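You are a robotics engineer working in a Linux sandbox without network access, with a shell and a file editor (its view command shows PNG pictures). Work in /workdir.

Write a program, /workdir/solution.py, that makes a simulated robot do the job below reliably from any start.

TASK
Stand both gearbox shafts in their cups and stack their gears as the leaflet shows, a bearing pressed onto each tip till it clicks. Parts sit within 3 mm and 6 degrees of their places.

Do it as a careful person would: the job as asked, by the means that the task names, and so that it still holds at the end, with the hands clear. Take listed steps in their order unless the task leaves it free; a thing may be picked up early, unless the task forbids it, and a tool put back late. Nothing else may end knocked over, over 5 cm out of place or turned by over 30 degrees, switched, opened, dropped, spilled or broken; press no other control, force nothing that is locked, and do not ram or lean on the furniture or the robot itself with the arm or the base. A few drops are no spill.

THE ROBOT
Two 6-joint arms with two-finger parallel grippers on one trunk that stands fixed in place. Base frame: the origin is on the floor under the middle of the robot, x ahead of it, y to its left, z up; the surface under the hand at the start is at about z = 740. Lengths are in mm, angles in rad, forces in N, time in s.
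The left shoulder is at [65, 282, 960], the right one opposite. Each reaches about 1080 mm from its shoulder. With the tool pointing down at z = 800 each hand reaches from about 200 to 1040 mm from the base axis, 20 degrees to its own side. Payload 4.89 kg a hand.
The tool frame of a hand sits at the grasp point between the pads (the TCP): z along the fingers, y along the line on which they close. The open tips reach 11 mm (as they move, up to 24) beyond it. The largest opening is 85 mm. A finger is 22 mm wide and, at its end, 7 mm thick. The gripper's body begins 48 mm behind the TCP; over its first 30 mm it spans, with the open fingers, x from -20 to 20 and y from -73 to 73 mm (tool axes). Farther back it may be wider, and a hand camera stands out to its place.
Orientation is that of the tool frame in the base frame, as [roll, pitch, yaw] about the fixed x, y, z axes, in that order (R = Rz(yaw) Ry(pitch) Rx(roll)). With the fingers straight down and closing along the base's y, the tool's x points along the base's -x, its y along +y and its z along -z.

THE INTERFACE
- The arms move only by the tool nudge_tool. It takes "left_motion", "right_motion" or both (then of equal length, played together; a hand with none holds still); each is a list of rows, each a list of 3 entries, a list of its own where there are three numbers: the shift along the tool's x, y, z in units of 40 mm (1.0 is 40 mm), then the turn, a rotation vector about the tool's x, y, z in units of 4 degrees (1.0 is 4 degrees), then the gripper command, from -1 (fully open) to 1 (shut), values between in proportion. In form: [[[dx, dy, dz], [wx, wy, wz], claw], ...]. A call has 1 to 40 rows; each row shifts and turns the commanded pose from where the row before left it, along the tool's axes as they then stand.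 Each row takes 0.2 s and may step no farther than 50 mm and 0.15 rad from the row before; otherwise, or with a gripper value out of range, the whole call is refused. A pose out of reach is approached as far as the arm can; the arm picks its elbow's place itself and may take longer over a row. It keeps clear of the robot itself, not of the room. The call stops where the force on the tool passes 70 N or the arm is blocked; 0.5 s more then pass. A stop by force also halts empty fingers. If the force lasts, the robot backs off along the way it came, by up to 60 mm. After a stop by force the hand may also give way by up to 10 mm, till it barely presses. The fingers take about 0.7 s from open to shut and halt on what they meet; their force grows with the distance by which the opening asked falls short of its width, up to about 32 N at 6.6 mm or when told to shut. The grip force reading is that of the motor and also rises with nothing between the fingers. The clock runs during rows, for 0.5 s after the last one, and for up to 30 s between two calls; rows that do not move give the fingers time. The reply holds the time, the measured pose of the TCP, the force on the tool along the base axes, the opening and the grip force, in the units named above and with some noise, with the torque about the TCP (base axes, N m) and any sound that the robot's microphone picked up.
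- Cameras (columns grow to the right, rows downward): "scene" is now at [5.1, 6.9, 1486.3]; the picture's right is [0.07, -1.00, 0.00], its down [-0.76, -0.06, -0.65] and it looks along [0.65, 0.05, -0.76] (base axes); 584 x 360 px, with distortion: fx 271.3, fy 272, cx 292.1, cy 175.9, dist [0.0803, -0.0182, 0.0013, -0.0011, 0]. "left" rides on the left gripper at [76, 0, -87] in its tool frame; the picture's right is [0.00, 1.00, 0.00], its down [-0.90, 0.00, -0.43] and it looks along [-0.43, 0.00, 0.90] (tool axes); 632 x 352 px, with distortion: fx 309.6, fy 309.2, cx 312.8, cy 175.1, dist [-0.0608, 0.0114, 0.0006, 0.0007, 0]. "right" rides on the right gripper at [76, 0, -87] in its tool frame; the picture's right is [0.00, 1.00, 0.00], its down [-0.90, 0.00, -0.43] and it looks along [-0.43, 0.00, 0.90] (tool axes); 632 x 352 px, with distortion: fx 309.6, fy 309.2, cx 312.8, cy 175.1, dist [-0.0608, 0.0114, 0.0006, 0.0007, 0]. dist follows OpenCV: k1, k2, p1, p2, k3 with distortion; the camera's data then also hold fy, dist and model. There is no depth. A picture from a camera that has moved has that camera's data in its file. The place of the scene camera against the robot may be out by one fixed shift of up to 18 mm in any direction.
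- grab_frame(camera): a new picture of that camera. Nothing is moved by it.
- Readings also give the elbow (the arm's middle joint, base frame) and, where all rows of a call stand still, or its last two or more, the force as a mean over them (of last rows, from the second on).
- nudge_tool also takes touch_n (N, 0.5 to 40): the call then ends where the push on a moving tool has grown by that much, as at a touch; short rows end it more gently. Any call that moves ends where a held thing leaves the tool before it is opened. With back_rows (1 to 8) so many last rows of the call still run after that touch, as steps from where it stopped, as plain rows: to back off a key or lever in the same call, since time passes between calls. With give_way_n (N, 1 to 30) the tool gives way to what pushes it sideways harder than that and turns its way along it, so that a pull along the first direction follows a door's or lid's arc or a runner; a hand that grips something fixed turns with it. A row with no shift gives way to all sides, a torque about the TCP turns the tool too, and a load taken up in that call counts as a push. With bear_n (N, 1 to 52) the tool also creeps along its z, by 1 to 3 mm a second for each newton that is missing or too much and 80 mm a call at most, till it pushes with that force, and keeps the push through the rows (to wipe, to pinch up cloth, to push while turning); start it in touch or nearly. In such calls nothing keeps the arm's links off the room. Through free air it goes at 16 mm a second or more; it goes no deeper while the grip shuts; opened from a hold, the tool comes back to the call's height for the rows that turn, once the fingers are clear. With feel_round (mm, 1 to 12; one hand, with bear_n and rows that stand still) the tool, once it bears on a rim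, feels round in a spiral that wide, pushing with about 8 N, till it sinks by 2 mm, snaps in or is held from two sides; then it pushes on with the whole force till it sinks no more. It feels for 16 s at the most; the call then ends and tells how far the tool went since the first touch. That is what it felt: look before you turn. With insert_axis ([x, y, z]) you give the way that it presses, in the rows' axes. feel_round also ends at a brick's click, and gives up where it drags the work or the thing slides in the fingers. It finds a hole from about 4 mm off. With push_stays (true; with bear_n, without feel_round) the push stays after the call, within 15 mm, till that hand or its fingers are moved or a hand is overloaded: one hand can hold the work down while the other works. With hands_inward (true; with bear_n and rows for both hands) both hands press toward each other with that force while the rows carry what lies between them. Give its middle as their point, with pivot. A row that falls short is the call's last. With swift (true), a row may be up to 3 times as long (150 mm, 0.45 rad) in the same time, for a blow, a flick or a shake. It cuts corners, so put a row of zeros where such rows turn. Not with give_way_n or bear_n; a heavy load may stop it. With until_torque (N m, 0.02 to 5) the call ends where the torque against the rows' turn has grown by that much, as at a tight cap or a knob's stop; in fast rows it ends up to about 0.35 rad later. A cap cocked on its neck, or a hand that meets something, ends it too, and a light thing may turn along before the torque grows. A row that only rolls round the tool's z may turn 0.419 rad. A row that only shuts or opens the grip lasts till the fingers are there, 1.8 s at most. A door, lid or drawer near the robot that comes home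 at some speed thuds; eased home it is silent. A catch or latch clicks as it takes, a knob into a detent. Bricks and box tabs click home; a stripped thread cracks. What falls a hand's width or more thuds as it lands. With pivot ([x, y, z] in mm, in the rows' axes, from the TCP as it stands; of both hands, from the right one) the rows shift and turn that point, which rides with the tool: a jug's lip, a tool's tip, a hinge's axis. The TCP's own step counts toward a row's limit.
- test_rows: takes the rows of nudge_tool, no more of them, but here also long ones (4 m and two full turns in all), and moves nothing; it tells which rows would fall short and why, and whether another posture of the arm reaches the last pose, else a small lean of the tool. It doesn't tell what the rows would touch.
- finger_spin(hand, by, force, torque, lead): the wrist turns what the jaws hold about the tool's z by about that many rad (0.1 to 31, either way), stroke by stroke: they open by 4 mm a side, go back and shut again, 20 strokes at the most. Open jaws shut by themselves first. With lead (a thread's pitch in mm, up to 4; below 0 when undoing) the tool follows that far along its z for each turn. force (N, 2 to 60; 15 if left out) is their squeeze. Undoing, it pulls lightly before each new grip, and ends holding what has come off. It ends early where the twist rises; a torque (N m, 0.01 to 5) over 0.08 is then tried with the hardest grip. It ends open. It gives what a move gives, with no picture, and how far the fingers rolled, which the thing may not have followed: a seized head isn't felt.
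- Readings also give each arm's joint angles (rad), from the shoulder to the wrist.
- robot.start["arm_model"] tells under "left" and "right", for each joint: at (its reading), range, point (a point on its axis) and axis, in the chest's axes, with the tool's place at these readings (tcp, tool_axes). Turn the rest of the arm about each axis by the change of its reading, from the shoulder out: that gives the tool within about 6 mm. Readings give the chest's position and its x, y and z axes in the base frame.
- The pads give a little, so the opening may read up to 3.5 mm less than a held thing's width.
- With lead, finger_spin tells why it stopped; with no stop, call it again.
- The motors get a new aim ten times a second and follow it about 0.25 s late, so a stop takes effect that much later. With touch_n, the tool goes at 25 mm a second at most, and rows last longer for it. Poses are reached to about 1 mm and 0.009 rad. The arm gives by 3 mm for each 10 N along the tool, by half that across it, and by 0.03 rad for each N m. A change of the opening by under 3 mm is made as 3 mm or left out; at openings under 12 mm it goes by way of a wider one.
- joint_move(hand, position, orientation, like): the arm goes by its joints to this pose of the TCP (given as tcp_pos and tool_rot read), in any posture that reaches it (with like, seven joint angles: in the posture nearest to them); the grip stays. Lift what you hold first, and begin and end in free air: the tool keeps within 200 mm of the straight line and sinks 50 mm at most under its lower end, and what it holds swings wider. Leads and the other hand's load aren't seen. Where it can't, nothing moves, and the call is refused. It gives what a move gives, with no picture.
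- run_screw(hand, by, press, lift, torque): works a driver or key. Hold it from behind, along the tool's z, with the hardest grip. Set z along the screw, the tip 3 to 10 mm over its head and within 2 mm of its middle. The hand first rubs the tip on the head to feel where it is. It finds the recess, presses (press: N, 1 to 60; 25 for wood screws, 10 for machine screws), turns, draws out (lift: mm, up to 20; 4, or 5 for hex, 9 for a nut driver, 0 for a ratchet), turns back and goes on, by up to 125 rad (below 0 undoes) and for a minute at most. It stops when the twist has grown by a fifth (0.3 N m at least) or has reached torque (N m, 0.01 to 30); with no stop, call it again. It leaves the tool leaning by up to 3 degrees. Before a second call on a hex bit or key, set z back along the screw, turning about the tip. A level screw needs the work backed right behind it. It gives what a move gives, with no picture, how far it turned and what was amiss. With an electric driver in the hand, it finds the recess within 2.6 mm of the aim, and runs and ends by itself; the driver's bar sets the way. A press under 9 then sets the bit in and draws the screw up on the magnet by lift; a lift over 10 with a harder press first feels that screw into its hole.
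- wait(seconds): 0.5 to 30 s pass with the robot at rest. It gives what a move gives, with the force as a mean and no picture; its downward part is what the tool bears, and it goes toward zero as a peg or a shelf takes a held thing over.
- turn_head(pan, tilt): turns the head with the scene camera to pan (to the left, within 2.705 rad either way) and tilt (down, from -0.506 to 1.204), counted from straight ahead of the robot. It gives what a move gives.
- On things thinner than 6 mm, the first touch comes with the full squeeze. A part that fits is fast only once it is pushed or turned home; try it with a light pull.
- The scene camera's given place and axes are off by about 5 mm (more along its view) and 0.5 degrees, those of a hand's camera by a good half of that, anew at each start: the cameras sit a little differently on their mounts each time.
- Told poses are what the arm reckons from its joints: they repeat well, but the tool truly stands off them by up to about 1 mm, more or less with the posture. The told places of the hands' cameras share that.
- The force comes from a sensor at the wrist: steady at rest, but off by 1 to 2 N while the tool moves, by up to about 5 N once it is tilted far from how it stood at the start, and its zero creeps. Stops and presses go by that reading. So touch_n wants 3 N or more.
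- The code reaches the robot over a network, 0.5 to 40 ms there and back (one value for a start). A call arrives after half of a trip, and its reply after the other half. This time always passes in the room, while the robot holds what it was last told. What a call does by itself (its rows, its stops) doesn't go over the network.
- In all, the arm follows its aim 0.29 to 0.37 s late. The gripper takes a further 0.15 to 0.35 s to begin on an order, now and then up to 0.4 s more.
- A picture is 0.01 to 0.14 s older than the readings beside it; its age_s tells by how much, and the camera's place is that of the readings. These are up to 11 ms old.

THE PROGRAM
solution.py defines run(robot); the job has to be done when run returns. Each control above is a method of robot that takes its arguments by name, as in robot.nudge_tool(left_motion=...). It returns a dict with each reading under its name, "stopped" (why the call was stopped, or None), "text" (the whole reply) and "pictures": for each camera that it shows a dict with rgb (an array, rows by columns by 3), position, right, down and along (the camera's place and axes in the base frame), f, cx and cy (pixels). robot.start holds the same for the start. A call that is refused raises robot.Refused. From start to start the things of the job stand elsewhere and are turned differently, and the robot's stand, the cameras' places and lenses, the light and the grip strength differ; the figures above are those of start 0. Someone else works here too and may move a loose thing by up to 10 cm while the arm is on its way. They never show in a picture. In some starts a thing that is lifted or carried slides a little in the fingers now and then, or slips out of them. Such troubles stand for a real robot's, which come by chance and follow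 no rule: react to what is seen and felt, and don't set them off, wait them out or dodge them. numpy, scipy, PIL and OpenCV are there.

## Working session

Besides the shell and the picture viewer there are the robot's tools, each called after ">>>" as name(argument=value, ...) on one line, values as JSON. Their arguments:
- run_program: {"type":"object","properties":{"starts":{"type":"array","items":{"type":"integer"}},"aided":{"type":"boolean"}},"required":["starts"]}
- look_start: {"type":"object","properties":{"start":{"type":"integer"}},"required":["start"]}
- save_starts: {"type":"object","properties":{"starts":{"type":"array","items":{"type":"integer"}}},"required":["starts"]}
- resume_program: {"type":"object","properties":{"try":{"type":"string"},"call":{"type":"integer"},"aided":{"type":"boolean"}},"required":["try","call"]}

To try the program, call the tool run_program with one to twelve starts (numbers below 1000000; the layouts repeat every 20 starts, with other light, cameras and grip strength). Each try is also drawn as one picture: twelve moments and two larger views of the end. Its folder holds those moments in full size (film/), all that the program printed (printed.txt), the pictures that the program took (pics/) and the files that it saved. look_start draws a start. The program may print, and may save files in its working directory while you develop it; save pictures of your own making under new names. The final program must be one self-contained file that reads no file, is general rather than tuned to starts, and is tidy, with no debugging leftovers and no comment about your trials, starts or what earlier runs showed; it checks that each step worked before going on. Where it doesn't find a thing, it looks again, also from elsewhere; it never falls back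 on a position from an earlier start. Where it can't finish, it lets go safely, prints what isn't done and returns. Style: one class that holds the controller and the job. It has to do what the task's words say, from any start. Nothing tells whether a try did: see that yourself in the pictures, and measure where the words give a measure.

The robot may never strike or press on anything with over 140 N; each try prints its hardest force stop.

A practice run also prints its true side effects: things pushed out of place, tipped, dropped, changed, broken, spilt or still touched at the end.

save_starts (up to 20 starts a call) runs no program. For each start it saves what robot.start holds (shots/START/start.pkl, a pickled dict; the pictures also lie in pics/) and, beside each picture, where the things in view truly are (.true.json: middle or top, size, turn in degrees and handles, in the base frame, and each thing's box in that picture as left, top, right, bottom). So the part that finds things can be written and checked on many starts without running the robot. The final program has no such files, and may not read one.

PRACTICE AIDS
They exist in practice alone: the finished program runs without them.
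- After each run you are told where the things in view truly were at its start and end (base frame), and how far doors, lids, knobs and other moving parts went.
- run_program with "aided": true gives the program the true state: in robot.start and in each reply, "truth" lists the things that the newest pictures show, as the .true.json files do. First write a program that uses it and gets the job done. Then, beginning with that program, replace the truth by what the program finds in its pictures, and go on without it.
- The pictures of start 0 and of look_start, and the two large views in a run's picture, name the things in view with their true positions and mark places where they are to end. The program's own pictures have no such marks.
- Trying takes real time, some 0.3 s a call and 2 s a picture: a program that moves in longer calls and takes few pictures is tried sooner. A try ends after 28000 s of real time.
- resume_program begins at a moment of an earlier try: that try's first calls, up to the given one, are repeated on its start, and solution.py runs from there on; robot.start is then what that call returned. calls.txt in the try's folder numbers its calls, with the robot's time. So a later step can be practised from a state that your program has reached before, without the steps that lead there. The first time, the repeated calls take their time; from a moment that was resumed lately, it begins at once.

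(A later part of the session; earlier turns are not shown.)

```bash
cd /workdir && wc -l p1.py p2.py dbg.py && cat p1.py
```

```text
  645 p1.py
  578 p2.py
   71 dbg.py
 1294 total
"""Stand the two gearbox shafts in their cups, stack their parts and press the bearings on.

Things are found by fitting the edges of their known shapes to the hand cameras' pictures, and
every step is checked by the grip's width, by touch or by sound. Lengths are in mm, angles in
degrees and forces in N. A pose is a 4 x 4 matrix.
"""
import itertools
from collections import namedtuple
from functools import lru_cache
from types import SimpleNamespace

import cv2
import numpy as np
from numpy.linalg import inv, norm
from scipy.optimize import least_squares
from scipy.spatial.transform import Rotation

# ---------------------------------------------------------------------------------- the kit

# A part's z runs up its axis from its lower face. Its steps are the cylinders that it is made
# of: (radius, from z, to z, teeth). Panels are level rectangles: (x from, x to, half width, z).
Kind = namedtuple('Kind', 'name colour width height bore steps keyed panels pieces',
                  defaults=(None, 0, 0, 0, (), False, (), ()))


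def ring(name, colour, width, height, bore=18, marks=()):
    return Kind(name, colour, width, height, bore, ((width / 2, 0, height, 0),) + marks)


def gear(name, colour, width, bore=18, keyed=True, neck=()):
    steps = ((width / 2, 0, 12, round(width / 1.7) - 2),) + neck
    return Kind(name, colour, width, steps[-1][2], bore, steps, keyed)


def shaft(name, journal, shoulder, thickness):
    return Kind(name, 'grey', 16, 118, 0, ((journal / 2, 0, 30, 0), (shoulder / 2, 30, 30 + thickness, 0),
                                           (8, 30 + thickness, 103, 0), (6, 103, 118, 0)))


NECK = ((13, 12, 17, 0), (16, 17, 20, 0))
PINION_SHAFT = shaft('pinion shaft', 16, 24, 13)
FLANGED_SHAFT = shaft('flanged shaft', 20, 30, 3)
WASHER = ring('thrust washer', 'bronze', 28, 2)
COLLAR = ring('collar', 'grey', 24, 8)
BUSH = ring('bush', 'bronze', 22.4, 12)
BEARING = ring('bearing', 'red', 31.8, 10, 12.8, marks=((8.7, 9.8, 10.2, 0), (13.8, 9.8, 10.2, 0)))
DRILLED = gear('drilled gear', 'grey', 44, keyed=False)
LARGE_DRILLED = gear('large drilled gear', 'grey', 61, bore=23, keyed=False)
BLUE_NECKED = gear('blue necked gear', 'blue', 38.5, neck=NECK)
STEEL_NECKED = gear('steel necked gear', 'grey', 42, neck=NECK)
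SMALL = gear('small gear', 'grey', 32)
PLAIN = gear('plain gear', 'blue', 47)
LARGE_PLAIN = gear('large plain gear', 'grey', 52)
SHAFTS = (PINION_SHAFT, FLANGED_SHAFT)

# The stand's origin lies between the mouths of its cups; the board's origin is at that height too.
BLUE, YELLOW = 0, 1
CUPS = ((0, 55, 0), (0, -55, 0))
CUP_WALL = ((19, -31, -1, 0),)
STAND = Kind('stand', width=200, panels=((-55, 55, 100, -32.8), (-51.6, -40.2, 35.3, -31.8)),
             pieces=((Kind('blue cup', bore=17.2, steps=CUP_WALL), CUPS[BLUE]),
                     (Kind('yellow cup', bore=20.2, steps=CUP_WALL), CUPS[YELLOW])))
TABLE, BOARD_TOP, PLATE, POST, RIM = -53, -44, -32, -30, -23
CUP_FLOOR, SHOULDER, TIP = -30, 73, 88

LEAFLET = ([(PINION_SHAFT, BLUE), (FLANGED_SHAFT, YELLOW)]
           + [(kind, BLUE) for kind in (WASHER, DRILLED, WASHER, BLUE_NECKED, COLLAR, SMALL, WASHER)]
           + [(kind, YELLOW) for kind in (BUSH, LARGE_DRILLED, WASHER, STEEL_NECKED, COLLAR, PLAIN,
                                          LARGE_PLAIN, WASHER)]
           + [(BEARING, BLUE), (BEARING, YELLOW)])
RINGS = tuple(dict.fromkeys(kind for kind, _ in LEAFLET if kind not in SHAFTS))

# ---------------------------------------------------------------------------------- geometry

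LEVEL = np.eye(3)
UP = LEVEL[2]
DOWN = np.diag([-1.0, 1.0, -1.0])
SIDES = {'left': 1, 'right': -1}
WIDE_OPEN = 85


def turn(x=0, y=0, z=0):
    return cv2.Rodrigues(np.radians([float(x), float(y), float(z)]))[0]


def pose(place=(0, 0, 0), axes=LEVEL):
    matrix = np.eye(4)
    matrix[:3, :3], matrix[:3, 3] = axes, place
    return matrix


def apply(matrix, points):
    return np.asarray(points) @ matrix[:3, :3].T + matrix[:3, 3]


def unit(vectors):
    return vectors / (norm(vectors, axis=-1, keepdims=True) + 1e-12)


def lean(axis):
    """The rotation vector that tips the vertical onto an axis."""
    return unit(np.cross(UP, axis)) * np.degrees(np.arccos(np.clip(axis[2], -1, 1)))


def heading(axes):
    """The turn about the vertical that remains once the lean is taken out."""
    upright = turn(*-lean(axes[:, 2])) @ axes
    return np.degrees(np.arctan2(upright[1, 0], upright[0, 0]))


def lattice(spans, step):
    ranges = [np.linspace(-span, span, 2 * int(np.ceil(span / step)) + 1) for span in spans]
    return np.stack(np.meshgrid(*ranges, indexing='ij'), -1).reshape(-1, len(spans))


def circle(radii, angles, z=0):
    return np.c_[radii * np.cos(angles), radii * np.sin(angles), z + 0 * angles]


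def middle(thing):
    return apply(thing.pose, [0, 0, thing.kind.height / 2])


def reach(width):
    """How far the fingertips stand out beyond the TCP at an opening."""
    return np.sqrt(57.15 ** 2 - (width / 2 - 5.5) ** 2) - 32.85


def finger_boxes(width):
    """Pads, their backings, knuckles and links, each as two opposite corners in the tool frame."""
    tip, pad = reach(width), width / 2
    one = np.array([((-11, pad, tip - 38), (11, pad + 7.5, tip)),
                    ((-7, pad + 5, tip - 45), (7, pad + 13.5, tip - 4)),
                    ((-14, pad + 1, tip - 70), (14, pad + 20, tip - 37)),
                    ((-16, pad + 1, -78), (16, min(pad + 48, 73), tip - 47))])
    return np.vstack([one, one * [1, -1, 1]])


def teeth_of(kind):
    return kind.steps[0][3] if kind.steps else 0


def tooth_radius(radius, teeth, angles):
    if not teeth:
        return radius
    return radius - np.interp(abs((angles * teeth / (2 * np.pi) + 0.5) % 1 - 0.5), (0.1, 0.38), (0, 3.7))


@lru_cache(None)
def rims(kind):
    """Points along the sharp edges of a shape, with their tangents."""
    circles = {(radius - bevel, round(z, 1), teeth) for radius, low, high, teeth in kind.steps
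               for bevel in [0 if teeth else 0.2] for z in (low + bevel, high - bevel)}
    if kind.bore:
        circles |= {(kind.bore / 2, z, 0) for z in (kind.steps[0][1], kind.steps[-1][2])}
    points, tangents = [], []
    for radius, z, teeth in sorted(circles):
        angles = np.linspace(0, 2 * np.pi, 6 * teeth or int(5 * radius), endpoint=False)
        here, ahead = (circle(tooth_radius(radius, teeth, a), a, z) for a in (angles, angles + 1e-4))
        points.append(here)
        tangents.append(ahead - here)
    for near, far, half, z in kind.panels:
        corners = np.array([(near, -half, z), (far, -half, z), (far, half, z), (near, half, z)])
        for start, end in zip(corners, np.roll(corners, 1, 0)):
            points.append(np.linspace(start, end, int(norm(end - start) / 2) + 3)[1:-1])
            tangents.append(np.tile(end - start, (len(points[-1]), 1)))
    return np.vstack(points), unit(np.vstack(tangents))


def outline(kind, eye):
    """The edge points and tangents of a shape that can be seen from a place in its own frame."""
    points, tangents = rims(kind)
    aside = np.hypot(*eye[:2])
    for radius, low, high, teeth in kind.steps:
        if kind.bore and not teeth and aside > radius + 0.3 * abs(eye[2] - low):
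            heights = np.arange(low + 1, high - 0.5, 1.3 * norm(eye - low * UP) / aside)
            for angle in np.arctan2(eye[1], eye[0]) + np.array([1, -1]) * np.arccos(radius / aside):
                points = np.vstack([points, circle(radius, angle + 0 * heights, heights)])
                tangents = np.vstack([tangents, np.tile(UP, (len(heights), 1))])
    x, y, z = (points[:, None] + unit(eye - points)[:, None] * np.geomspace(0.7, 40, 24)[:, None]).T
    radii, angles = np.hypot(x, y), np.arctan2(y, x)
    shown = np.ones(len(points), bool)
    for radius, low, high, teeth in kind.steps:
        within = (radii < tooth_radius(radius, teeth, angles) - 0.1) & (radii > kind.bore / 2 - 0.25)
        shown &= ~(within & (z > low + 0.2) & (z < high - 0.2)).any(0)
    points, tangents = points[shown], tangents[shown]
    for piece, offset in kind.pieces:
        more, along = outline(piece, eye - offset)
        points, tangents = np.vstack([points, more + offset]), np.vstack([tangents, along])
    return points, tangents


# ---------------------------------------------------------------------------------- pictures

def greenness(rgb):
    """Bare steel mirrors the light but keeps its tint, so its outline is clearest in this."""
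    red, green, _ = cv2.split(np.log(cv2.GaussianBlur(rgb.astype(np.float32), (0, 0), 1.2) + 10))
    return green - red


def gradients(rgb):
    smooth = cv2.GaussianBlur(np.log(rgb.astype(np.float32) + 40), (0, 0), 1.2)
    dx, dy = cv2.Scharr(smooth, -1, 1, 0) / 32, cv2.Scharr(smooth, -1, 0, 1) / 32
    return [np.einsum('ijk,ijk->ij', a, b) for a, b in ((dx, dx), (dy, dy), (dx, dy))]


def grain_of(rgb, free):
    xx, yy, _ = gradients(rgb)
    return np.median((xx + yy)[::4, ::4][free[::4, ::4] >= free[::4, ::4].max()])


def edge_field(rgb, free, grain):
    """For each pixel: the edge's direction as a doubled angle, its strength, and whether it counts."""
    xx, yy, xy = gradients(rgb)
    scale = free / (xx + yy + 6 * grain + 4e-5)
    return np.dstack([(xx - yy) * scale, 2 * xy * scale, np.sqrt(xx + yy), free]).astype(np.float32)


def make_view(picture, camera, hidden=()):
    """A picture without distortion, at twice its size, less the hulls of the hidden point sets."""
    lens = np.array([[picture['f'], 0, picture['cx']],
                     [0, picture.get('fy', picture['f']), picture['cy']], [0, 0, 1]])
    rows, columns = picture['rgb'].shape[:2]
    view = SimpleNamespace(camera=camera, lens=np.diag([2, 2, 1]) @ lens)
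    maps = cv2.initUndistortRectifyMap(lens, np.array(picture.get('dist', np.zeros(5)), float), None,
                                       view.lens, (2 * columns, 2 * rows), cv2.CV_32FC1)
    view.rgb = cv2.remap(np.ascontiguousarray(picture['rgb']), *maps, cv2.INTER_CUBIC,
                         borderMode=cv2.BORDER_REPLICATE)
    view.free = uncovered(view, hidden)
    view.grain = grain_of(view.rgb[:rows], view.free[:rows])
    return view


def close_up(view, place, radius):
    """The part of a view around a place, with its edges."""
    pixels, size = project(view, place + radius * lattice((1, 1, 1), 1)), np.array(view.free.shape[::-1])
    left, top = np.clip(pixels.min(0), 0, size - 8).astype(int)
    right, bottom = np.clip(pixels.max(0), (left + 8, top + 8), size).astype(int)
    rgb, free = view.rgb[top:bottom, left:right], view.free[top:bottom, left:right]
    return SimpleNamespace(camera=view.camera, lens=view.lens - np.outer((left, top, 0), UP),
                           field=edge_field(rgb, free, view.grain), tint=greenness(rgb))


def uncovered(view, point_sets, margin=1):
    free = np.ones(view.rgb.shape[:2], np.uint8)
    for points in point_sets:
        ahead = points[apply(inv(view.camera), points)[:, 2] > 10]
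        if len(ahead):
            hull = cv2.convexHull(project(view, ahead).astype(np.int32))
            cv2.fillConvexPoly(free, hull, 0)
            cv2.polylines(free, [hull], True, 0, margin)
    return free


def hulls(things):
    """A convex set of points for each step of each thing."""
    angles = np.linspace(0, 2 * np.pi, 16)
    return [apply(thing.pose, np.vstack([circle(radius, angles, low), circle(radius, angles, high)]))
            for thing in things for radius, low, high, _ in thing.kind.steps]


def without(view, things):
    """The view with known things blanked out."""
    return SimpleNamespace(**{**vars(view), 'free': view.free * uncovered(view, hulls(things), 10)})


def project(view, points):
    scaled = (points - view.camera[:3, 3]) @ (view.camera[:3, :3] @ view.lens.T)
    return scaled[..., :2] / np.maximum(scaled[..., 2:], 1)


def shifted_pixels(view, points, shifts):
    """The points' pixels, in a row for each shift."""
    optics = view.camera[:3, :3] @ view.lens.T
    u, v, depth = cv2.split(np.float32((points - view.camera[:3, 3]) @ optics) + np.float32(shifts @ optics)[:, None])
    return cv2.merge([u / depth, v / depth])


def sample(image, pixels):
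    return cv2.remap(image, np.ascontiguousarray(pixels, np.float32), None, cv2.INTER_LINEAR)


def shows(view, place, radius=12):
    around = place + circle(radius, np.arange(6.0))
    return sample(view.free, project(view, around)[None]).all()


def nearest_views(views, place):
    return sorted((view for view in views if shows(view, place)),
                  key=lambda view: norm(view.camera[:3, 3] - place))[:3]


def sight_line(view, place):
    """The way from a place to the camera, scaled to rise by 1."""
    line = view.camera[:3, 3] - place
    return line / line[2]


def level_grid(centre, spans, step):
    """Points of a level plane as an image whose rows run along x and whose columns run along y."""
    x, y = (np.arange(-span, span, step) for span in spans)
    return centre + np.stack(np.broadcast_arrays(x[:, None], y, 0), -1)


def peaks(response, size, least):
    found = np.argwhere((response == cv2.dilate(response, np.ones((size, size)))) & (response > least))
    return sorted(map(tuple, found), key=lambda index: -response[index])


def colour_name(rgb):
    red, green, blue = np.log(np.asarray(rgb, float) + 10)
    if red - green > 0.2 and red - green > 1.5 * (green - blue):
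        return 'red'
    if red - blue > 0.32:
        return 'bronze'
    return 'blue' if blue - red > 0.28 else 'grey'


def colour_along(view, points):
    return colour_name(np.median(sample(view.rgb, project(view, points)[None])[0], 0))


def ring_colours(view, place):
    """The colours that a ring may have whose bore shows near a place."""
    angles = np.linspace(0, 6.1, 36)
    return {colour_along(view, place + circle(radius, angles)) for radius in (8, 10, 12)}


def face_colours(views, thing):
    radius = 11 if thing.kind is BEARING else thing.kind.bore / 2 + 1.2
    points = apply(thing.pose, circle(radius, np.linspace(0, 6.1, 36), thing.kind.height))
    return {colour_along(view, points) for view in views}


def cup_pairs(view, height):
    """Poses that the stand may have, judged by a blue and a yellow patch the right way apart."""
    grid = level_grid(np.array([650, 0, height - 10]), (450, 600), 3)
    red, green, blue = np.log(sample(view.rgb, project(view, grid)).astype(np.float32) + 20).transpose(2, 0, 1)
    blues, yellows = ([(patch[index], grid[index]) for index in peaks(patch, 9, 0.05)[:15]]
                      for tint in (np.maximum(blue - red, 0), np.maximum(np.minimum(red, green) - blue, 0))
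                      for patch in [cv2.GaussianBlur(tint, (0, 0), 4) - cv2.GaussianBlur(tint, (0, 0), 10)])
    pairs = [(a * b, left, right) for (a, left), (b, right) in itertools.product(blues, yellows)
             if abs(norm(left - right) - 110) < 15]
< truncated lines 349-367 >
...offsets) - radius) ** 2)
        kernel = band * np.exp(2j * np.angle(offsets)) / band.sum()
        bores = np.maximum(bores, cv2.filter2D(field[..., 0], -1, kernel.real)
                           + cv2.filter2D(field[..., 1], -1, kernel.imag))
    edges = field[..., :2] * field[..., 2:3] ** 0.5
    knots = cv2.GaussianBlur(norm(edges, axis=2), (0, 0), 12) - norm(cv2.GaussianBlur(edges, (0, 0), 12), axis=2)
    return [SimpleNamespace(view=view, place=grid[index].copy(), strength=response[index], bore=response is bores)
            for response, least in ((bores, 0.45), (knots, 0.015)) for index in peaks(response, 21, least)]


def shaft_cover(kind, along, aside, slant=0):
    """How far a shaft, seen at a slant along its axis, covers places in the plane through that axis."""
    cover = 0
    for radius, low, high, _ in kind.steps:
        bulge = slant * np.sqrt(np.maximum(radius ** 2 - aside ** 2, 0))
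        depth = np.minimum(0.9 * radius - abs(aside), (high - low) / 2 + bulge - abs(along - (low + high) / 2))
        cover = np.maximum(cover, 0.5 + 0.5 * np.tanh(depth))
    return cover


def shaft_spots(view, height, kind):
    """Poses at which the view's tint resembles a lying shaft, as (likeness, pose)."""
    grid, rgb, _ = plan_view(view, height, 1.0)
    centre, tint = grid.mean((0, 1)), greenness(rgb)
    along, aside, _ = level_grid(np.array([kind.height / 2, 0, 0]), (70, 20), 2).transpose(2, 0, 1)
    template = shaft_cover(kind, along, aside).astype(np.float32)
    spots = []
    for direction in range(0, 360, 6):
        places = centre + level_grid(np.zeros(3), (240, 240), 2) @ turn(z=direction).T
        turned = sample(tint, (places - grid[0, 0])[..., 1::-1])
        contrast = abs(cv2.matchTemplate(turned, template, cv2.TM_CCOEFF)) / (template.var() * template.size)
        likeness = abs(cv2.matchTemplate(turned, template, cv2.TM_CCOEFF_NORMED)) * (contrast > 0.04)
        for row, column in peaks(likeness, 15, 0.72):
            where = pose(places[row + 35, column + 10], turn(z=direction) @ turn(y=92))
            spots.append((likeness[row, column], where @ pose(-kind.height / 2 * UP)))
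    return spots


# ---------------------------------------------------------------------------------- fitting

def seen_edges(view, kind, where):
    """A shape's visible edge points, their pixels, and their normals, plain and as doubled angles."""
    points, tangents = outline(kind, apply(inv(where), view.camera[:3, 3]))
    pixels = project(view, apply(where, points))
    du, dv = unit(project(view, apply(where, points + 0.1 * tangents)) - pixels).T
    return points, pixels, np.c_[-dv, du], np.c_[dv * dv - du * du, -2 * du * dv]


def search(views, kind, guesses, shifts):
    """The guessed poses, best match first, each at the shift and tooth position that suit it."""
    teeth = teeth_of(kind)
    fields = [np.dstack([view.field[..., :2] * view.field[..., 2:3] ** 0.25, view.field[..., 3]]) for view in views]
    matches = []
    for guess, spin in itertools.product(guesses, np.arange(4) * 90 / teeth if teeth else [0]):
        where = guess @ pose(axes=turn(z=spin))
        agreement = counted = total = 0
        for view, field in zip(views, fields):
            points, _, _, doubled = seen_edges(view, kind, where)
            found = sample(field, shifted_pixels(view, apply(where, points), shifts))
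            agreement += found[..., 0] @ doubled[:, 0] + found[..., 1] @ doubled[:, 1]
            counted += found[..., 2].sum(1)
            total += len(points)
        scores = agreement / np.maximum(counted, 0.5 * total)
        matches.append((scores.max(), pose(shifts[scores.argmax()]) @ where))
    return [where for _, where in sorted(matches, key=lambda match: -match[0])]


def trace(view, kind, where, span):
    """For each edge point: its normal, where along that the picture has an edge, and how surely."""
    points, pixels, normals, doubled = seen_edges(view, kind, where)
    steps = np.linspace(-span, span, 41)
    found = sample(view.field, pixels[:, None] + steps[:, None] * normals[:, None])
    strength = cv2.blur(found[..., 2], (3, 1))
    crest = np.pad((strength[:, 1:-1] > strength[:, :-2]) & (strength[:, 1:-1] >= strength[:, 2:]),
                   ((0, 0), (1, 1)))
    sureness = crest * np.maximum(np.einsum('nmk,nk->nm', found[..., :2], doubled), 0) ** 2
    pick = (sureness * np.sqrt(strength) * np.exp(-(steps / span) ** 2)).argmax(1)
    return SimpleNamespace(view=view, points=points, normals=normals, counted=found[:, 20, 3].sum(),
                           target=(pixels * normals).sum(1) + steps[pick],
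                           sureness=sureness[np.arange(len(pick)), pick])


def refine(views, kind, guess, play, axes=LEVEL):
    """Pull a pose onto the pictures' edges. The play limits its shifts and turns along the axes."""
    free = np.flatnonzero(play)
    stiffness = np.array(play, float)[free] ** -2
    change = np.zeros(6)

    def moved(by):
        return pose(guess[:3, 3] + axes @ by[:3], turn(*axes @ by[3:]) @ guess[:3, :3])

    def misses(by):
        return np.concatenate([(project(t.view, apply(moved(by), t.points)) * t.normals).sum(1) - t.target
                               for t in traces])

    for span in (5, 4, 3, 2.5):
        traces = [trace(view, kind, moved(change), span) for view in views]
        sureness = np.concatenate([t.sureness for t in traces])
        before = after = misses(change)
        slopes = np.stack([(misses(change + 0.01 * np.eye(6)[i]) - before) / 0.01 for i in free], 1)
        for scale in (span / 2, span / 3, span / 4):
            weighted = slopes.T * sureness / (10 + 10 * (after / scale) ** 2)
            step = -np.linalg.solve(weighted @ slopes + np.diag(stiffness),
                                    weighted @ before + stiffness * change[free])
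            after = before + slopes @ step
        change[free] += step
    counted = max(sum(t.counted for t in traces), 0.4 * len(after)) * (0.6 if teeth_of(kind) else 1)
    return SimpleNamespace(kind=kind, pose=moved(change), score=sureness @ np.exp(-(after / 1.5) ** 2) / counted)


def best_of(things):
    return max(things, key=lambda thing: thing.score, default=None)


def fit(views, kind, guesses, shifts, play, axes=LEVEL):
    """Search, then refine the best few matches and keep the one that ends up best."""
    radius = max(kind.width, kind.height) / 2 + abs(shifts[:, :2]).max() + 10
    views = [close_up(view, apply(guesses[0], kind.height / 2 * UP), radius) for view in views]
    matches = search(views, kind, guesses, shifts)[:min(len(guesses), 4)]
    thing = best_of(refine(views, kind, where, play, axes) for where in matches)
    return refine(views, kind, thing.pose, play, axes) if len(guesses) > 1 else thing


def fit_level(views, kind, guess, span=3, step=1):
    """Fit a thing that stands level near the guessed pose."""
    return fit(views, kind, [guess], lattice((span, span, 0), step), (5, 5, 2, 0, 0, 5))


def clearance(kind, where, floors):
    """How far a shape is above the floors that lie well under it."""
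    beside, above = gaps(apply(where, rims(kind)[0]), floors)
    return above[beside < -6].min()


def attitudes(kind, tilts):
    """The ways in which a ring can lie at the given tilts."""
    faces = (LEVEL, turn(x=180)) if kind.steps[1:] == NECK else (LEVEL,)
    return [turn(*axis) @ face for face in faces for tilt in tilts
            for axis in circle(tilt, np.arange(0, 6.2 if tilt < 90 else 3.1, 0.25 / np.sin(np.radians(tilt + 2))))]


def fit_ring(views, kind, spot, floors, tilts=(0,)):
    """Fit a ring at one of some tilts to a spot, which is its upper face if it is a bore, else its middle."""
    line, guesses = sight_line(spot.view, spot.place), []
    for axes in attitudes(kind, tilts):
        where = pose(spot.place, axes) @ pose(-kind.height / 2 * (1 + spot.bore * np.sign(axes[2, 2])) * UP)
        for _ in range(2):
            where = pose(-clearance(kind, where, floors) * line) @ where
        guesses.append(where)
    span, play = 3 if spot.bore else 7.5, 20 * any(tilts)
    shifts = (lattice((span, span, 4.5), 1.5) + 4.5 * UP) @ np.array([LEVEL[0], LEVEL[1], 1.6 * line])
    thing = fit(views, kind, guesses, shifts, (5, 5, 5, play, play, 5))
    gap = clearance(kind, thing.pose, floors)
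    thing.score *= (gap > -4) * (0.9 if gap > 4 and kind is not WASHER else 1)
    return thing


def tint_misses(views, kind, where):
    """Residuals whose squares sum to one less the correlation of a shaft's outline with the tint."""
    along, aside = (lattice((70, 19), 1.5) + [kind.height / 2, 0]).T
    spine = where[:3, 3] + along[:, None] * where[:3, 2]
    misses = []
    for view in views:
        sight = view.camera[:3, 3] - spine
        sideways = np.cross(sight[0], where[:3, 2])
        pixels = project(view, spine + aside[:, None] * unit(sideways))[None]
        free = sample(view.field, pixels)[0, :, 3] + 1e-6
        cover = shaft_cover(kind, along, aside, abs(sight @ where[:3, 2]) / norm(sideways))
        model, found = (unit(free * (values - np.average(values, weights=free)))
                        for values in (cover, sample(view.tint, pixels)[0]))
        misses.append(model - np.sign(model @ found) * found)
    return np.concatenate(misses) / np.sqrt(2 * len(views))


def fit_shaft(views, kind, where):
    """Fit a lying shaft at its guessed height: across by its tint, lengthwise by its shoulders."""
    def moved(by):
        centre = apply(where, kind.height / 2 * UP)
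        return pose(centre + [*by[:2], 0], turn(z=by[2])) @ pose(-centre) @ where

    near = [close_up(view, apply(where, kind.height / 2 * UP), 85) for view in views]
    for _ in range(15):
        misses = tint_misses(near, kind, where)
        slopes = np.stack([2 * (tint_misses(near, kind, moved(by)) - misses) for by in LEVEL / 2], 1)
        where = moved(-np.linalg.solve(slopes.T @ slopes + 1e-4 * LEVEL, slopes.T @ misses))
    thing = fit(views, kind, [where], lattice((4,), 1) * where[:3, 2], (0, 0, 3, 0, 0, 0), where[:3, :3])
    thing.score += 0.4 - misses @ misses
    return thing


def fit_stand(view, guess):
    """Fit the stand in one view from a rough guess, allowing for a camera that is a little off."""
    guesses = [guess @ pose(axes=turn(z=skew)) for skew in range(-6, 7, 2)]
    shifts = lattice((9, 9, 4.5), 1.5) @ np.array([LEVEL[0], LEVEL[1], 3 * sight_line(view, guess[:3, 3])])
    return fit([view], STAND, guesses, shifts, (9, 9, 9, 1, 1, 3))


# ---------------------------------------------------------------------------------- grasping

def block(where, half_x, half_y, radius):
    """An upright obstacle with rounded corners whose top is at a pose."""
    return np.r_[where[:3, 3], where[:2, 0], half_x, half_y, radius]


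def blocks_of(thing):
    """Upright obstacles that cover a thing."""
    upright = abs(thing.pose[2, 2])
    blocks = []
    for radius, low, high, _ in thing.kind.steps:
        for z in [high] if upright > 0.99 else np.linspace(low, high, int((high - low) / 8) + 2):
            top = apply(thing.pose, z * UP) + radius * np.sqrt(max(1 - upright ** 2, 0)) * UP
            blocks.append(block(pose(top), 0, 0, radius))
    return blocks


def gaps(points, blocks):
    """How far each point is beside each obstacle, and how far above it."""
    x, y, top, cos, sin, half_x, half_y, radius = blocks.T
    dx, dy = points[:, :1] - x, points[:, 1:2] - y
    along, aside = abs(dx * cos + dy * sin) - half_x, abs(dy * cos - dx * sin) - half_y
    beside = np.hypot(np.maximum(along, 0), np.maximum(aside, 0)) + np.minimum(np.maximum(along, aside), 0)
    return beside - radius, points[:, 2:] - top


@lru_cache(None)
def hand_points(*widths):
    """Points that fill the hand, with its camera, at the given openings."""
    body = np.array([((-20, -45, -78), (20, 45, -48)), ((-42, -45, -190), (42, 45, -76)),
                     ((40, -28, -130), (108, 28, -72))])
    points = []
    for box in np.vstack([body] + [finger_boxes(width) for width in widths]):
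        counts = np.ceil(abs(box[1] - box[0]) / ((4, 4, 10) if box[1, 2] > 0 else (11, 11, 30))) + 1
        points += itertools.product(*map(np.linspace, box[0], box[1], counts.astype(int)))
    return np.array(points)


def grasp_choices(thing):
    """Ways to take a thing, as (cost, tool axes, grip point, that point in the tool, opening)."""
    kind, axis = thing.kind, thing.pose[:3, 2]
    if kind in SHAFTS:
        yaw = np.degrees(np.arctan2(axis[1], axis[0]))
        for slide, rise, spare in itertools.product((0, -6, 6, 12), np.arange(0, 5, 0.7), (20, 9)):
            yield (abs(slide) / 3 + rise + (spare < 20), turn(z=yaw) @ turn(y=47) @ DOWN,
                   apply(thing.pose, (64 + slide) * UP), np.array([-3 - rise, 0, 16.5 + rise]), kind.width + spare)
        return
    point = apply(thing.pose, kind.steps[0][2] / 2 * UP)
    for yaw, pitch in itertools.product(range(-120, 121, 15), (0, -15, 15, -30, 30)):
        axes = turn(*lean(axis)) @ turn(z=yaw) @ turn(y=pitch) @ DOWN
        awkward = abs(yaw) / 90 + abs(pitch) / 3 + max(norm(lean(-axes[:, 2])) - 33, 0) + 10 * abs(axes[2, 1])
        for slide, depth, spare in itertools.product((0, -2, 2, -4.5, 4.5), (4.2, 3.2, 2.2, 1.2, 0.2), (9, 6)):
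            yield (awkward + abs(slide) + 1.5 * (4.2 - depth) + 4 * (spare < 9), axes, point,
                   np.array([slide, 0, reach(kind.width) - depth]), kind.width + spare)


def plan_grasp(thing, blocks, failed):
    """The grasp that best keeps clear of the obstacles, avoiding the tool poses that have failed."""
    blocks = blocks[gaps(middle(thing)[None], blocks)[0][0] < 200]
    best = SimpleNamespace(cost=np.inf)
    for cost, axes, point, inside, opening in sorted(grasp_choices(thing), key=lambda choice: choice[0]):
        if cost >= best.cost:
            break
        tool = pose(point - axes @ inside, axes)
        beside, above = gaps(apply(tool, hand_points(opening, thing.kind.width)), blocks)
        room = np.maximum(beside, 2 * above).min()
        cost += 5 * max(3.4 - room, 0) + 20 * max(-room, 0)
        cost += sum(6 for old in failed if norm(old[:3, 3] - tool[:3, 3]) < 12 and abs(old[:3, 1] @ axes[:, 1]) > 0.9)
        if cost < best.cost:
            best = SimpleNamespace(cost=cost, tool=tool, opening=opening, room=room)
    return best


def centred(thing, tool):
    """A thing's pose in the tool frame once the closing fingers have squared it between them."""
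    centre = apply(inv(tool), middle(thing)) * (1, 0, 1)
    axis = unit(thing.pose[:3, 2] @ tool[:3, :3] * (1, 0, 1))
    return pose(centre - thing.kind.height / 2 * axis, np.c_[np.cross(LEVEL[1], axis), LEVEL[1], axis])


def held_over(load, place, yaw):
    """The tool pose that holds a load upright with the middle of its lower face at a place."""
    axes = turn(z=yaw) @ turn(*-lean(DOWN @ load.pose[:3, 2])) @ DOWN
    return pose(place - axes @ load.pose[:3, 3], axes)
```

```bash
cd /workdir && sed -n 345,372p p1.py
```

```text
            for _, left, right in sorted(pairs, key=lambda pair: -pair[0])[:3]]


def plan_view(view, height, step):
    """The view laid onto a level plane under the camera: its points, their colours, which count."""
    grid = level_grid(np.r_[view.camera[:2, 3] + 110 * view.camera[:2, 2], height], (190, 230), step)
    pixels = project(view, grid)
    return grid, sample(view.rgb, pixels), cv2.erode(sample(view.free, pixels), np.ones((3, 3)))


def ring_spots(view, height):
    """Places where the view shows a circle of about a bore's size, or else a knot of edges."""
    grid, rgb, free = plan_view(view, height, 0.7)
    field = edge_field(rgb, free, grain_of(rgb, free))
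    offsets = 0.7 * (np.arange(-21, 22) + 1j * np.arange(-21, 22)[:, None])
    bores = 0
    for radius in (9, 11.5):
        band = np.exp(-(abs(offsets) - radius) ** 2)
        kernel = band * np.exp(2j * np.angle(offsets)) / band.sum()
        bores = np.maximum(bores, cv2.filter2D(field[..., 0], -1, kernel.real)
                           + cv2.filter2D(field[..., 1], -1, kernel.imag))
    edges = field[..., :2] * field[..., 2:3] ** 0.5
    knots = cv2.GaussianBlur(norm(edges, axis=2), (0, 0), 12) - norm(cv2.GaussianBlur(edges, (0, 0), 12), axis=2)
    return [SimpleNamespace(view=view, place=grid[index].copy(), strength=response[index], bore=response is bores)
            for response, least in ((bores, 0.45), (knots, 0.015)) for index in peaks(response, 21, least)]


def shaft_cover(kind, along, aside, slant=0):
```

```bash
cd /workdir && sed -n 1,300p p2.py
```

```text
# ---------------------------------------------------------------------------------- the job

class GearboxJob:
    """The two arms' controller and the assembly that they carry out."""

    def __init__(self, robot):
        self.robot = robot
        self.reply = robot.start
        self.offset = {hand: np.zeros(3) for hand in SIDES}
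        self.aim = {hand: self.tool(hand) for hand in SIDES}
        self.opening = {hand: WIDE_OPEN for hand in SIDES}
        self.mount = {hand: pose((76, 0, -87), turn(z=90) @ turn(x=-25.5)) for hand in SIDES}
        self.stand = self.board = pose((0, 0, 740 - TABLE))
        self.fixtures = []      # obstacles that belong to the table and the board
        self.loose = []         # parts seen lying about
        self.built = []         # parts in place, with their poses in the stand's frame
        self.failed = []        # tool poses at which a grasp came to nothing
        self.load = None        # the part in a hand, with its pose in the tool frame

    # ------------------------------------------------------------------------------ moving

    def tool(self, hand):
        axes = Rotation.from_euler('xyz', self.reply[hand + '_tool_rot']).as_matrix()
        return pose(self.reply[hand + '_tcp_pos'] + self.offset[hand], axes)

    def width(self, hand):
        return self.reply[hand + '_grip_width']

    def height(self, over_cups):
        return self.stand[2, 3] + over_cups

    def play(self, hand, steps, **options):
        """Play steps, each a pose relative to the one before. Tells whether none was stopped."""
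        claw = 1 - 2 * self.opening[hand] / WIDE_OPEN
        rows = [[(step[:3, 3] / 40).tolist(),
                 (np.degrees(Rotation.from_matrix(step[:3, :3]).as_rotvec()) / 4).tolist(), claw] for step in steps]
        for first in range(0, len(rows), 40):
            self.reply = self.robot.nudge_tool(**{hand + '_motion': rows[first:first + 40]}, **options)
            if self.reply['stopped']:
                return False
        return True

    def note_aim(self, hand, goal):
        """Rows go on from the commanded pose, which is within the motors' resolution of the tool."""
        tool = self.tool(hand)
        twist = np.degrees(Rotation.from_matrix(goal[:3, :3] @ tool[:3, :3].T).as_rotvec())
        self.aim[hand] = pose(tool[:3, 3] + np.clip(goal[:3, 3] - tool[:3, 3], -0.55, 0.55),
                              turn(*np.clip(twist, -0.3, 0.3)) @ tool[:3, :3])

    def move(self, hand, goal, step=40, **options):
        """Go straight to a pose. Tells whether the hand got there."""
        start, end = (np.r_[where[:3, 3], lean(-where[:3, 2]), heading(where[:3, :3] @ DOWN)]
                      for where in (self.aim[hand], goal))
        way = end - start
        count = int(max(norm(way[:3]) / step, (norm(way[3:6]) + abs(way[6])) / 7)) + 1
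        path = [pose(at[:3], turn(*at[3:6]) @ turn(z=at[6]) @ DOWN) for at in np.linspace(start, end, count + 1)]
        unhindered = self.play(hand, [inv(a) @ b for a, b in zip(path, path[1:] + path[-1:])], **options)
        self.note_aim(hand, goal)
        return unhindered and norm(apply(self.tool(hand), -60 * UP) - apply(goal, -60 * UP)) < 4

    def shift(self, hand, by, step=40, **options):
        return self.move(hand, pose(by) @ self.aim[hand], step, **options)

    def feel(self, hand, goal, force=4):
        """Go gently toward a pose till something stays in the way. Gives the distance that is left."""
        left = np.inf
        for _ in range(4):
            arrived = self.move(hand, goal, 3, touch_n=force)
            left, before = norm(self.tool(hand)[:3, 3] - goal[:3, 3]), left
            if arrived or before - left < 0.7 or not self.keeps_load():
                break
        return left

    def grip(self, hand, opening):
        self.opening[hand] = min(opening, WIDE_OPEN)
        self.play(hand, [np.eye(4)])

    def clear_height(self):
        """The TCP's height at which the hand and its load pass over the standing shafts."""
        return self.height(TIP + (95 if self.load and self.load.kind in SHAFTS else 38))

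    def rise(self, hand):
        for _ in range(2):
            missing = self.clear_height() - self.aim[hand][2, 3]
            if missing > (16 if self.opening[hand] == WIDE_OPEN else 3):
                self.shift(hand, missing * UP, 25)

    def park(self, hand):
        home = pose((450, 500 * SIDES[hand], self.height(230)), DOWN)
        if norm(self.aim[hand] - home) > 10:
            self.rise(hand)
            self.move(hand, home)

    def travel(self, hand, goal, opening=0):
        """Go up, across and down to a pose, with the other arm out of the way."""
        self.park('left' if hand == 'right' else 'right')
        self.rise(hand)
        self.opening[hand] = opening
        drop = self.clear_height() - goal[2, 3]
        if drop < (16 if opening == WIDE_OPEN else 3):
            return self.keeps_load() and self.move(hand, goal)
        return self.keeps_load() and self.move(hand, pose(drop * UP) @ goal) and self.move(hand, goal, 25)

    def keeps_load(self):
        """False once the part that was picked up is no longer between the fingers."""
        return self.load is None or abs(self.width(self.load.hand) - self.load.kind.width) < 2

    # ------------------------------------------------------------------------------ looking

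    def look(self, hand):
        picture = self.robot.grab_frame(camera=hand)['pictures'][hand]
        tool = self.tool(hand)
        fingers = [apply(tool, list(itertools.product(*box.T))) for box in finger_boxes(self.width(hand))]
        return make_view(picture, tool @ self.mount[hand], fingers)

    def look_from(self, hand, place, yaw=0, extra=0):
        self.travel(hand, pose((*place[:2], self.clear_height() + extra), turn(z=yaw) @ DOWN),
                    0 if self.load else WIDE_OPEN)
        return self.look(hand)

    def hand_for(self, place):
        return 'left' if place[1] > self.stand[1, 3] else 'right'

    def overviews(self):
        """Wide pictures: the head's first, then the hands' from all over the table."""
        for hand in SIDES:
            self.park(hand)
        picture = self.robot.grab_frame(camera='scene')['pictures']['scene']
        yield make_view(picture, pose(picture['position'], np.c_[picture['right'], picture['down'], picture['along']]))
        for y, x in itertools.product((0, 300, -300), (650, 450, 800)):
            yield self.look_from('left' if y >= 0 else 'right', (x, y), extra=120)

    def find_stand(self, hand):
        for overview in self.overviews():
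            for guess in cup_pairs(overview, self.height(0)):
                view = self.look_from(hand, guess[:3, 3])
                stand = best_of(fit_stand(view, where) for where in cup_pairs(view, self.height(0)))
                if stand and stand.score > 0.3:
                    self.stand = pose((*stand.pose[:2, 3], self.height(0)), turn(z=heading(stand.pose[:3, :3])))
                    return
        raise RuntimeError('the gear stand was not found')

    def calibrate(self, hand):
        """Find how the hand's camera sits by viewing the stand from all sides. Gives the stand's pose."""
        marks = np.array([(x, y, z) for x, z in ((-55, PLATE), (0, 0), (55, PLATE)) for y in (-70, 70)])
        sightings = []
        for x, y, yaw in ((0, 60, 0), (0, 0, 60), (0, 0, 125), (0, -60, 0), (0, 0, -125), (0, 0, -60), (40, 0, 0)):
            view = self.look_from(hand, self.stand[:2, 3] + (x, y), yaw, extra=-44 if yaw else -14)
            stand = best_of(fit_stand(view, where) for where in [self.stand] + cup_pairs(view, self.height(0))[:1])
            if stand.score > 0.3:
                sightings.append((view, self.tool(hand), project(view, apply(stand.pose, marks))))
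        if len(sightings) < 5:
            raise RuntimeError('the %s camera did not show the stand clearly' % hand)

        def adjusted(by):
            return (self.mount[hand] @ pose(by[:3], turn(*by[3:6])),
                    self.stand @ pose((*by[6:8], 0), turn(z=by[8])))

        def misses(by):
            mount, where = adjusted(by)
            return np.ravel([project(SimpleNamespace(camera=tool @ mount, lens=view.lens), apply(where, marks)) - pixels
                             for view, tool, pixels in sightings])

        mount, where = adjusted(least_squares(misses, np.zeros(9), loss='soft_l1').x)
        mouth = apply(where, CUPS[BLUE if hand == 'left' else YELLOW])
        felt = self.touch(hand, mouth + 20 * UP, 40, 26)
        if felt is None:
            raise RuntimeError('no cup was felt where it was seen')
        self.mount[hand] = pose((mouth[2] - felt) * UP) @ mount
        return pose((felt - mouth[2]) * UP) @ where

    def set_up(self):
        """Find the stand, make both hands agree on where it is, and take stock of the parts."""
        self.find_stand('left')
        self.stand = self.calibrate('left')
        self.offset['right'] = self.stand[:3, 3] - self.calibrate('right')[:3, 3]
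        self.aim['right'] = pose(self.offset['right']) @ self.aim['right']
        self.board = self.stand
        views = self.survey((-225, -65, 95), (120, 360))
        self.fixtures = [block(self.board @ pose((27, y, top)), half_x, half_y, 0) for y, top, half_x, half_y in
                         ((0, TABLE, 2000, 2000), (0, BOARD_TOP, 152, 390), (384, RIM, 152, 6), (-384, RIM, 152, 6))]
        self.notice(views)
        for thing in self.loose:
            if thing.kind is WASHER:
                self.fixtures.append(block(pose(middle(thing)), 0, 0, 10))
            elif thing.kind in SHAFTS:
                self.fixtures += [block(pose(apply(thing.pose, z * UP) + 3 * UP), 0, 0, 14) for z in (16, 111)]

    def survey(self, rows, columns):
        views = []
        for hand in ('right', 'left'):
            for number, y in enumerate(columns):
                views += [self.look_from(hand, apply(self.board, (x, SIDES[hand] * y, 0)))
                          for x in rows[::(-1) ** number]]
        return views

    def placed(self):
        return [SimpleNamespace(kind=part.kind, pose=self.stand @ part.pose) for part in self.built]

    def unexplained(self, view, place):
        """Whether no known thing covers a place in a view."""
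        cups = [SimpleNamespace(kind=kind, pose=self.stand @ pose(at)) for kind, at in STAND.pieces]
        free = uncovered(view, hulls(cups + self.placed() + self.loose))
        return sample(free, project(view, place)[None, None])[0, 0] > 0.5

    def on_leaflet(self, place):
        x, y, _ = apply(inv(self.board), place)
        return x > 188 and abs(y) < x + 120

    def missing(self, kinds):
        to_do = [kind for kind, _ in LEAFLET[len(self.built):]]
        return [kind for kind in kinds if to_do.count(kind) > sum(thing.kind is kind for thing in self.loose)]

    def notice(self, views):
        """Add the parts that the views show to the loose ones."""
        for kind in self.missing(SHAFTS):
            self.notice_shaft(views, kind)
        if not self.missing(RINGS):
            return
        spots = sorted((spot for view in views for spot in bore_spots(view, self.height(BOARD_TOP + 8))
                        if not self.on_leaflet(spot[1])),
                       key=lambda spot: -spot[0])
        for leaning, least in ((False, 0.3), (False, 0.24), (True, 0.19)):
            tried = []
            for _, place, view in spots:
                if self.missing(RINGS) and all(norm(place - old) > 6 for old in tried) and self.unexplained(view, place):
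                    tried.append(place)
                    others = [other for other in nearest_views(views, place) if other is not view]
                    thing = self.recognise([view] + others[:2], place, leaning)
                    if thing and thing.score > least and all(norm(middle(thing) - middle(old)) > 12 for old in self.loose):
                        self.loose.append(thing)

    def recognise(self, views, place, leaning):
        """The ring that best explains a bore which the first view shows at a place."""
        colours = ring_colours(views[0], place)
        fits = []
        for kind in self.missing(RINGS) if leaning else RINGS:
            if kind.colour in colours and leaning:
                fits.append(fit_ring(views, kind, place))
            elif kind.colour in colours:
                for floor in (TABLE, BOARD_TOP, POST if kind is WASHER else PLATE):
                    top = place + (self.height(floor) + kind.height - place[2]) * sight_line(views[0], place)
                    fits.append(fit_level(views, kind, pose(top - kind.height * UP), 4))
        return best_of(thing for thing in fits if thing.kind.colour in face_colours(views, thing))

    def notice_shaft(self, views, kind):
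        spots = [spot for view in views for spot in shaft_spots(view, self.height(BOARD_TOP + 12), kind)]
        fits = []
        for _, where in sorted(spots, key=lambda spot: -spot[0])[:16]:
            centre = apply(where, kind.height / 2 * UP)
            near = nearest_views(views, centre)
            if near and all(norm(centre - middle(old)) > 15 for old in self.loose):
                fits += [fit_shaft(near, either, where) for either in SHAFTS]
        thing = best_of(thing for thing in fits if thing.kind is kind and thing is
                        best_of(rival for rival in fits if norm(middle(rival) - middle(thing)) < 20))
        if thing and thing.score > 0.25:
            self.loose.append(thing)

    def choose(self, kind, cup):
        """Of the loose parts of a kind, one on the cup's side, and of those the most hemmed in."""
        def order(thing):
            room = min((norm(middle(other) - middle(thing)) - other.kind.width / 2
                        for other in self.loose if other is not thing), default=0)
            return self.hand_for(middle(thing)) != self.hand_for(apply(self.stand, CUPS[cup])), room

        return min((thing for thing in self.loose if thing.kind is kind), key=order, default=None)

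    def forget(self, thing):
        self.loose = [other for other in self.loose if other is not thing]

    def look_about(self, place):
        """Two views of a place, side by side."""
        hand = self.hand_for(place)
        return [self.look_from(hand, place + (25, aside * SIDES[hand], 0), extra=-14) for aside in (-50, 50)]

    def inspect_ring(self, thing):
        views = self.look_about(middle(thing))
        seen = fit_ring([without(view, self.placed()) for view in views], thing.kind,
                        apply(thing.pose, thing.kind.height * UP))
        there = seen.score > max(0.19, 0.55 * thing.score) and seen.kind.colour in face_colours(views, seen)
        return seen if there else None, views

    def inspect_shaft(self, thing):
        """View a lying shaft from right above, and feel how high its two ends are."""
        hand, kind, axis = self.hand_for(middle(thing)), thing.kind, thing.pose[:3, 2]
        yaw = np.degrees(np.arctan2(axis[1], axis[0]))
        views = [self.look_from(hand, apply(thing.pose, along * UP), yaw, -14) for along in (60, 110)]
        seen = fit_shaft(views, kind, thing.pose)
        if seen.score < 0.25:
            return None, views
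        spine = []
        for radius, along in ((kind.steps[1][0], kind.steps[1][1]), (kind.width / 2, 85)):
            place = apply(seen.pose, along * UP)
            felt = self.touch(hand, place + 6 * axis + (radius + 16) * UP, 30, 0, yaw)
            if felt is None:
                return None, self.look_about(middle(thing))
            spine.append(np.r_[place[:2], felt - radius])
        where = pose(spine[1], turn(*lean(unit(spine[1] - spine[0])))) @ pose(-along * UP)
        return fit_shaft(views, kind, where), views
```

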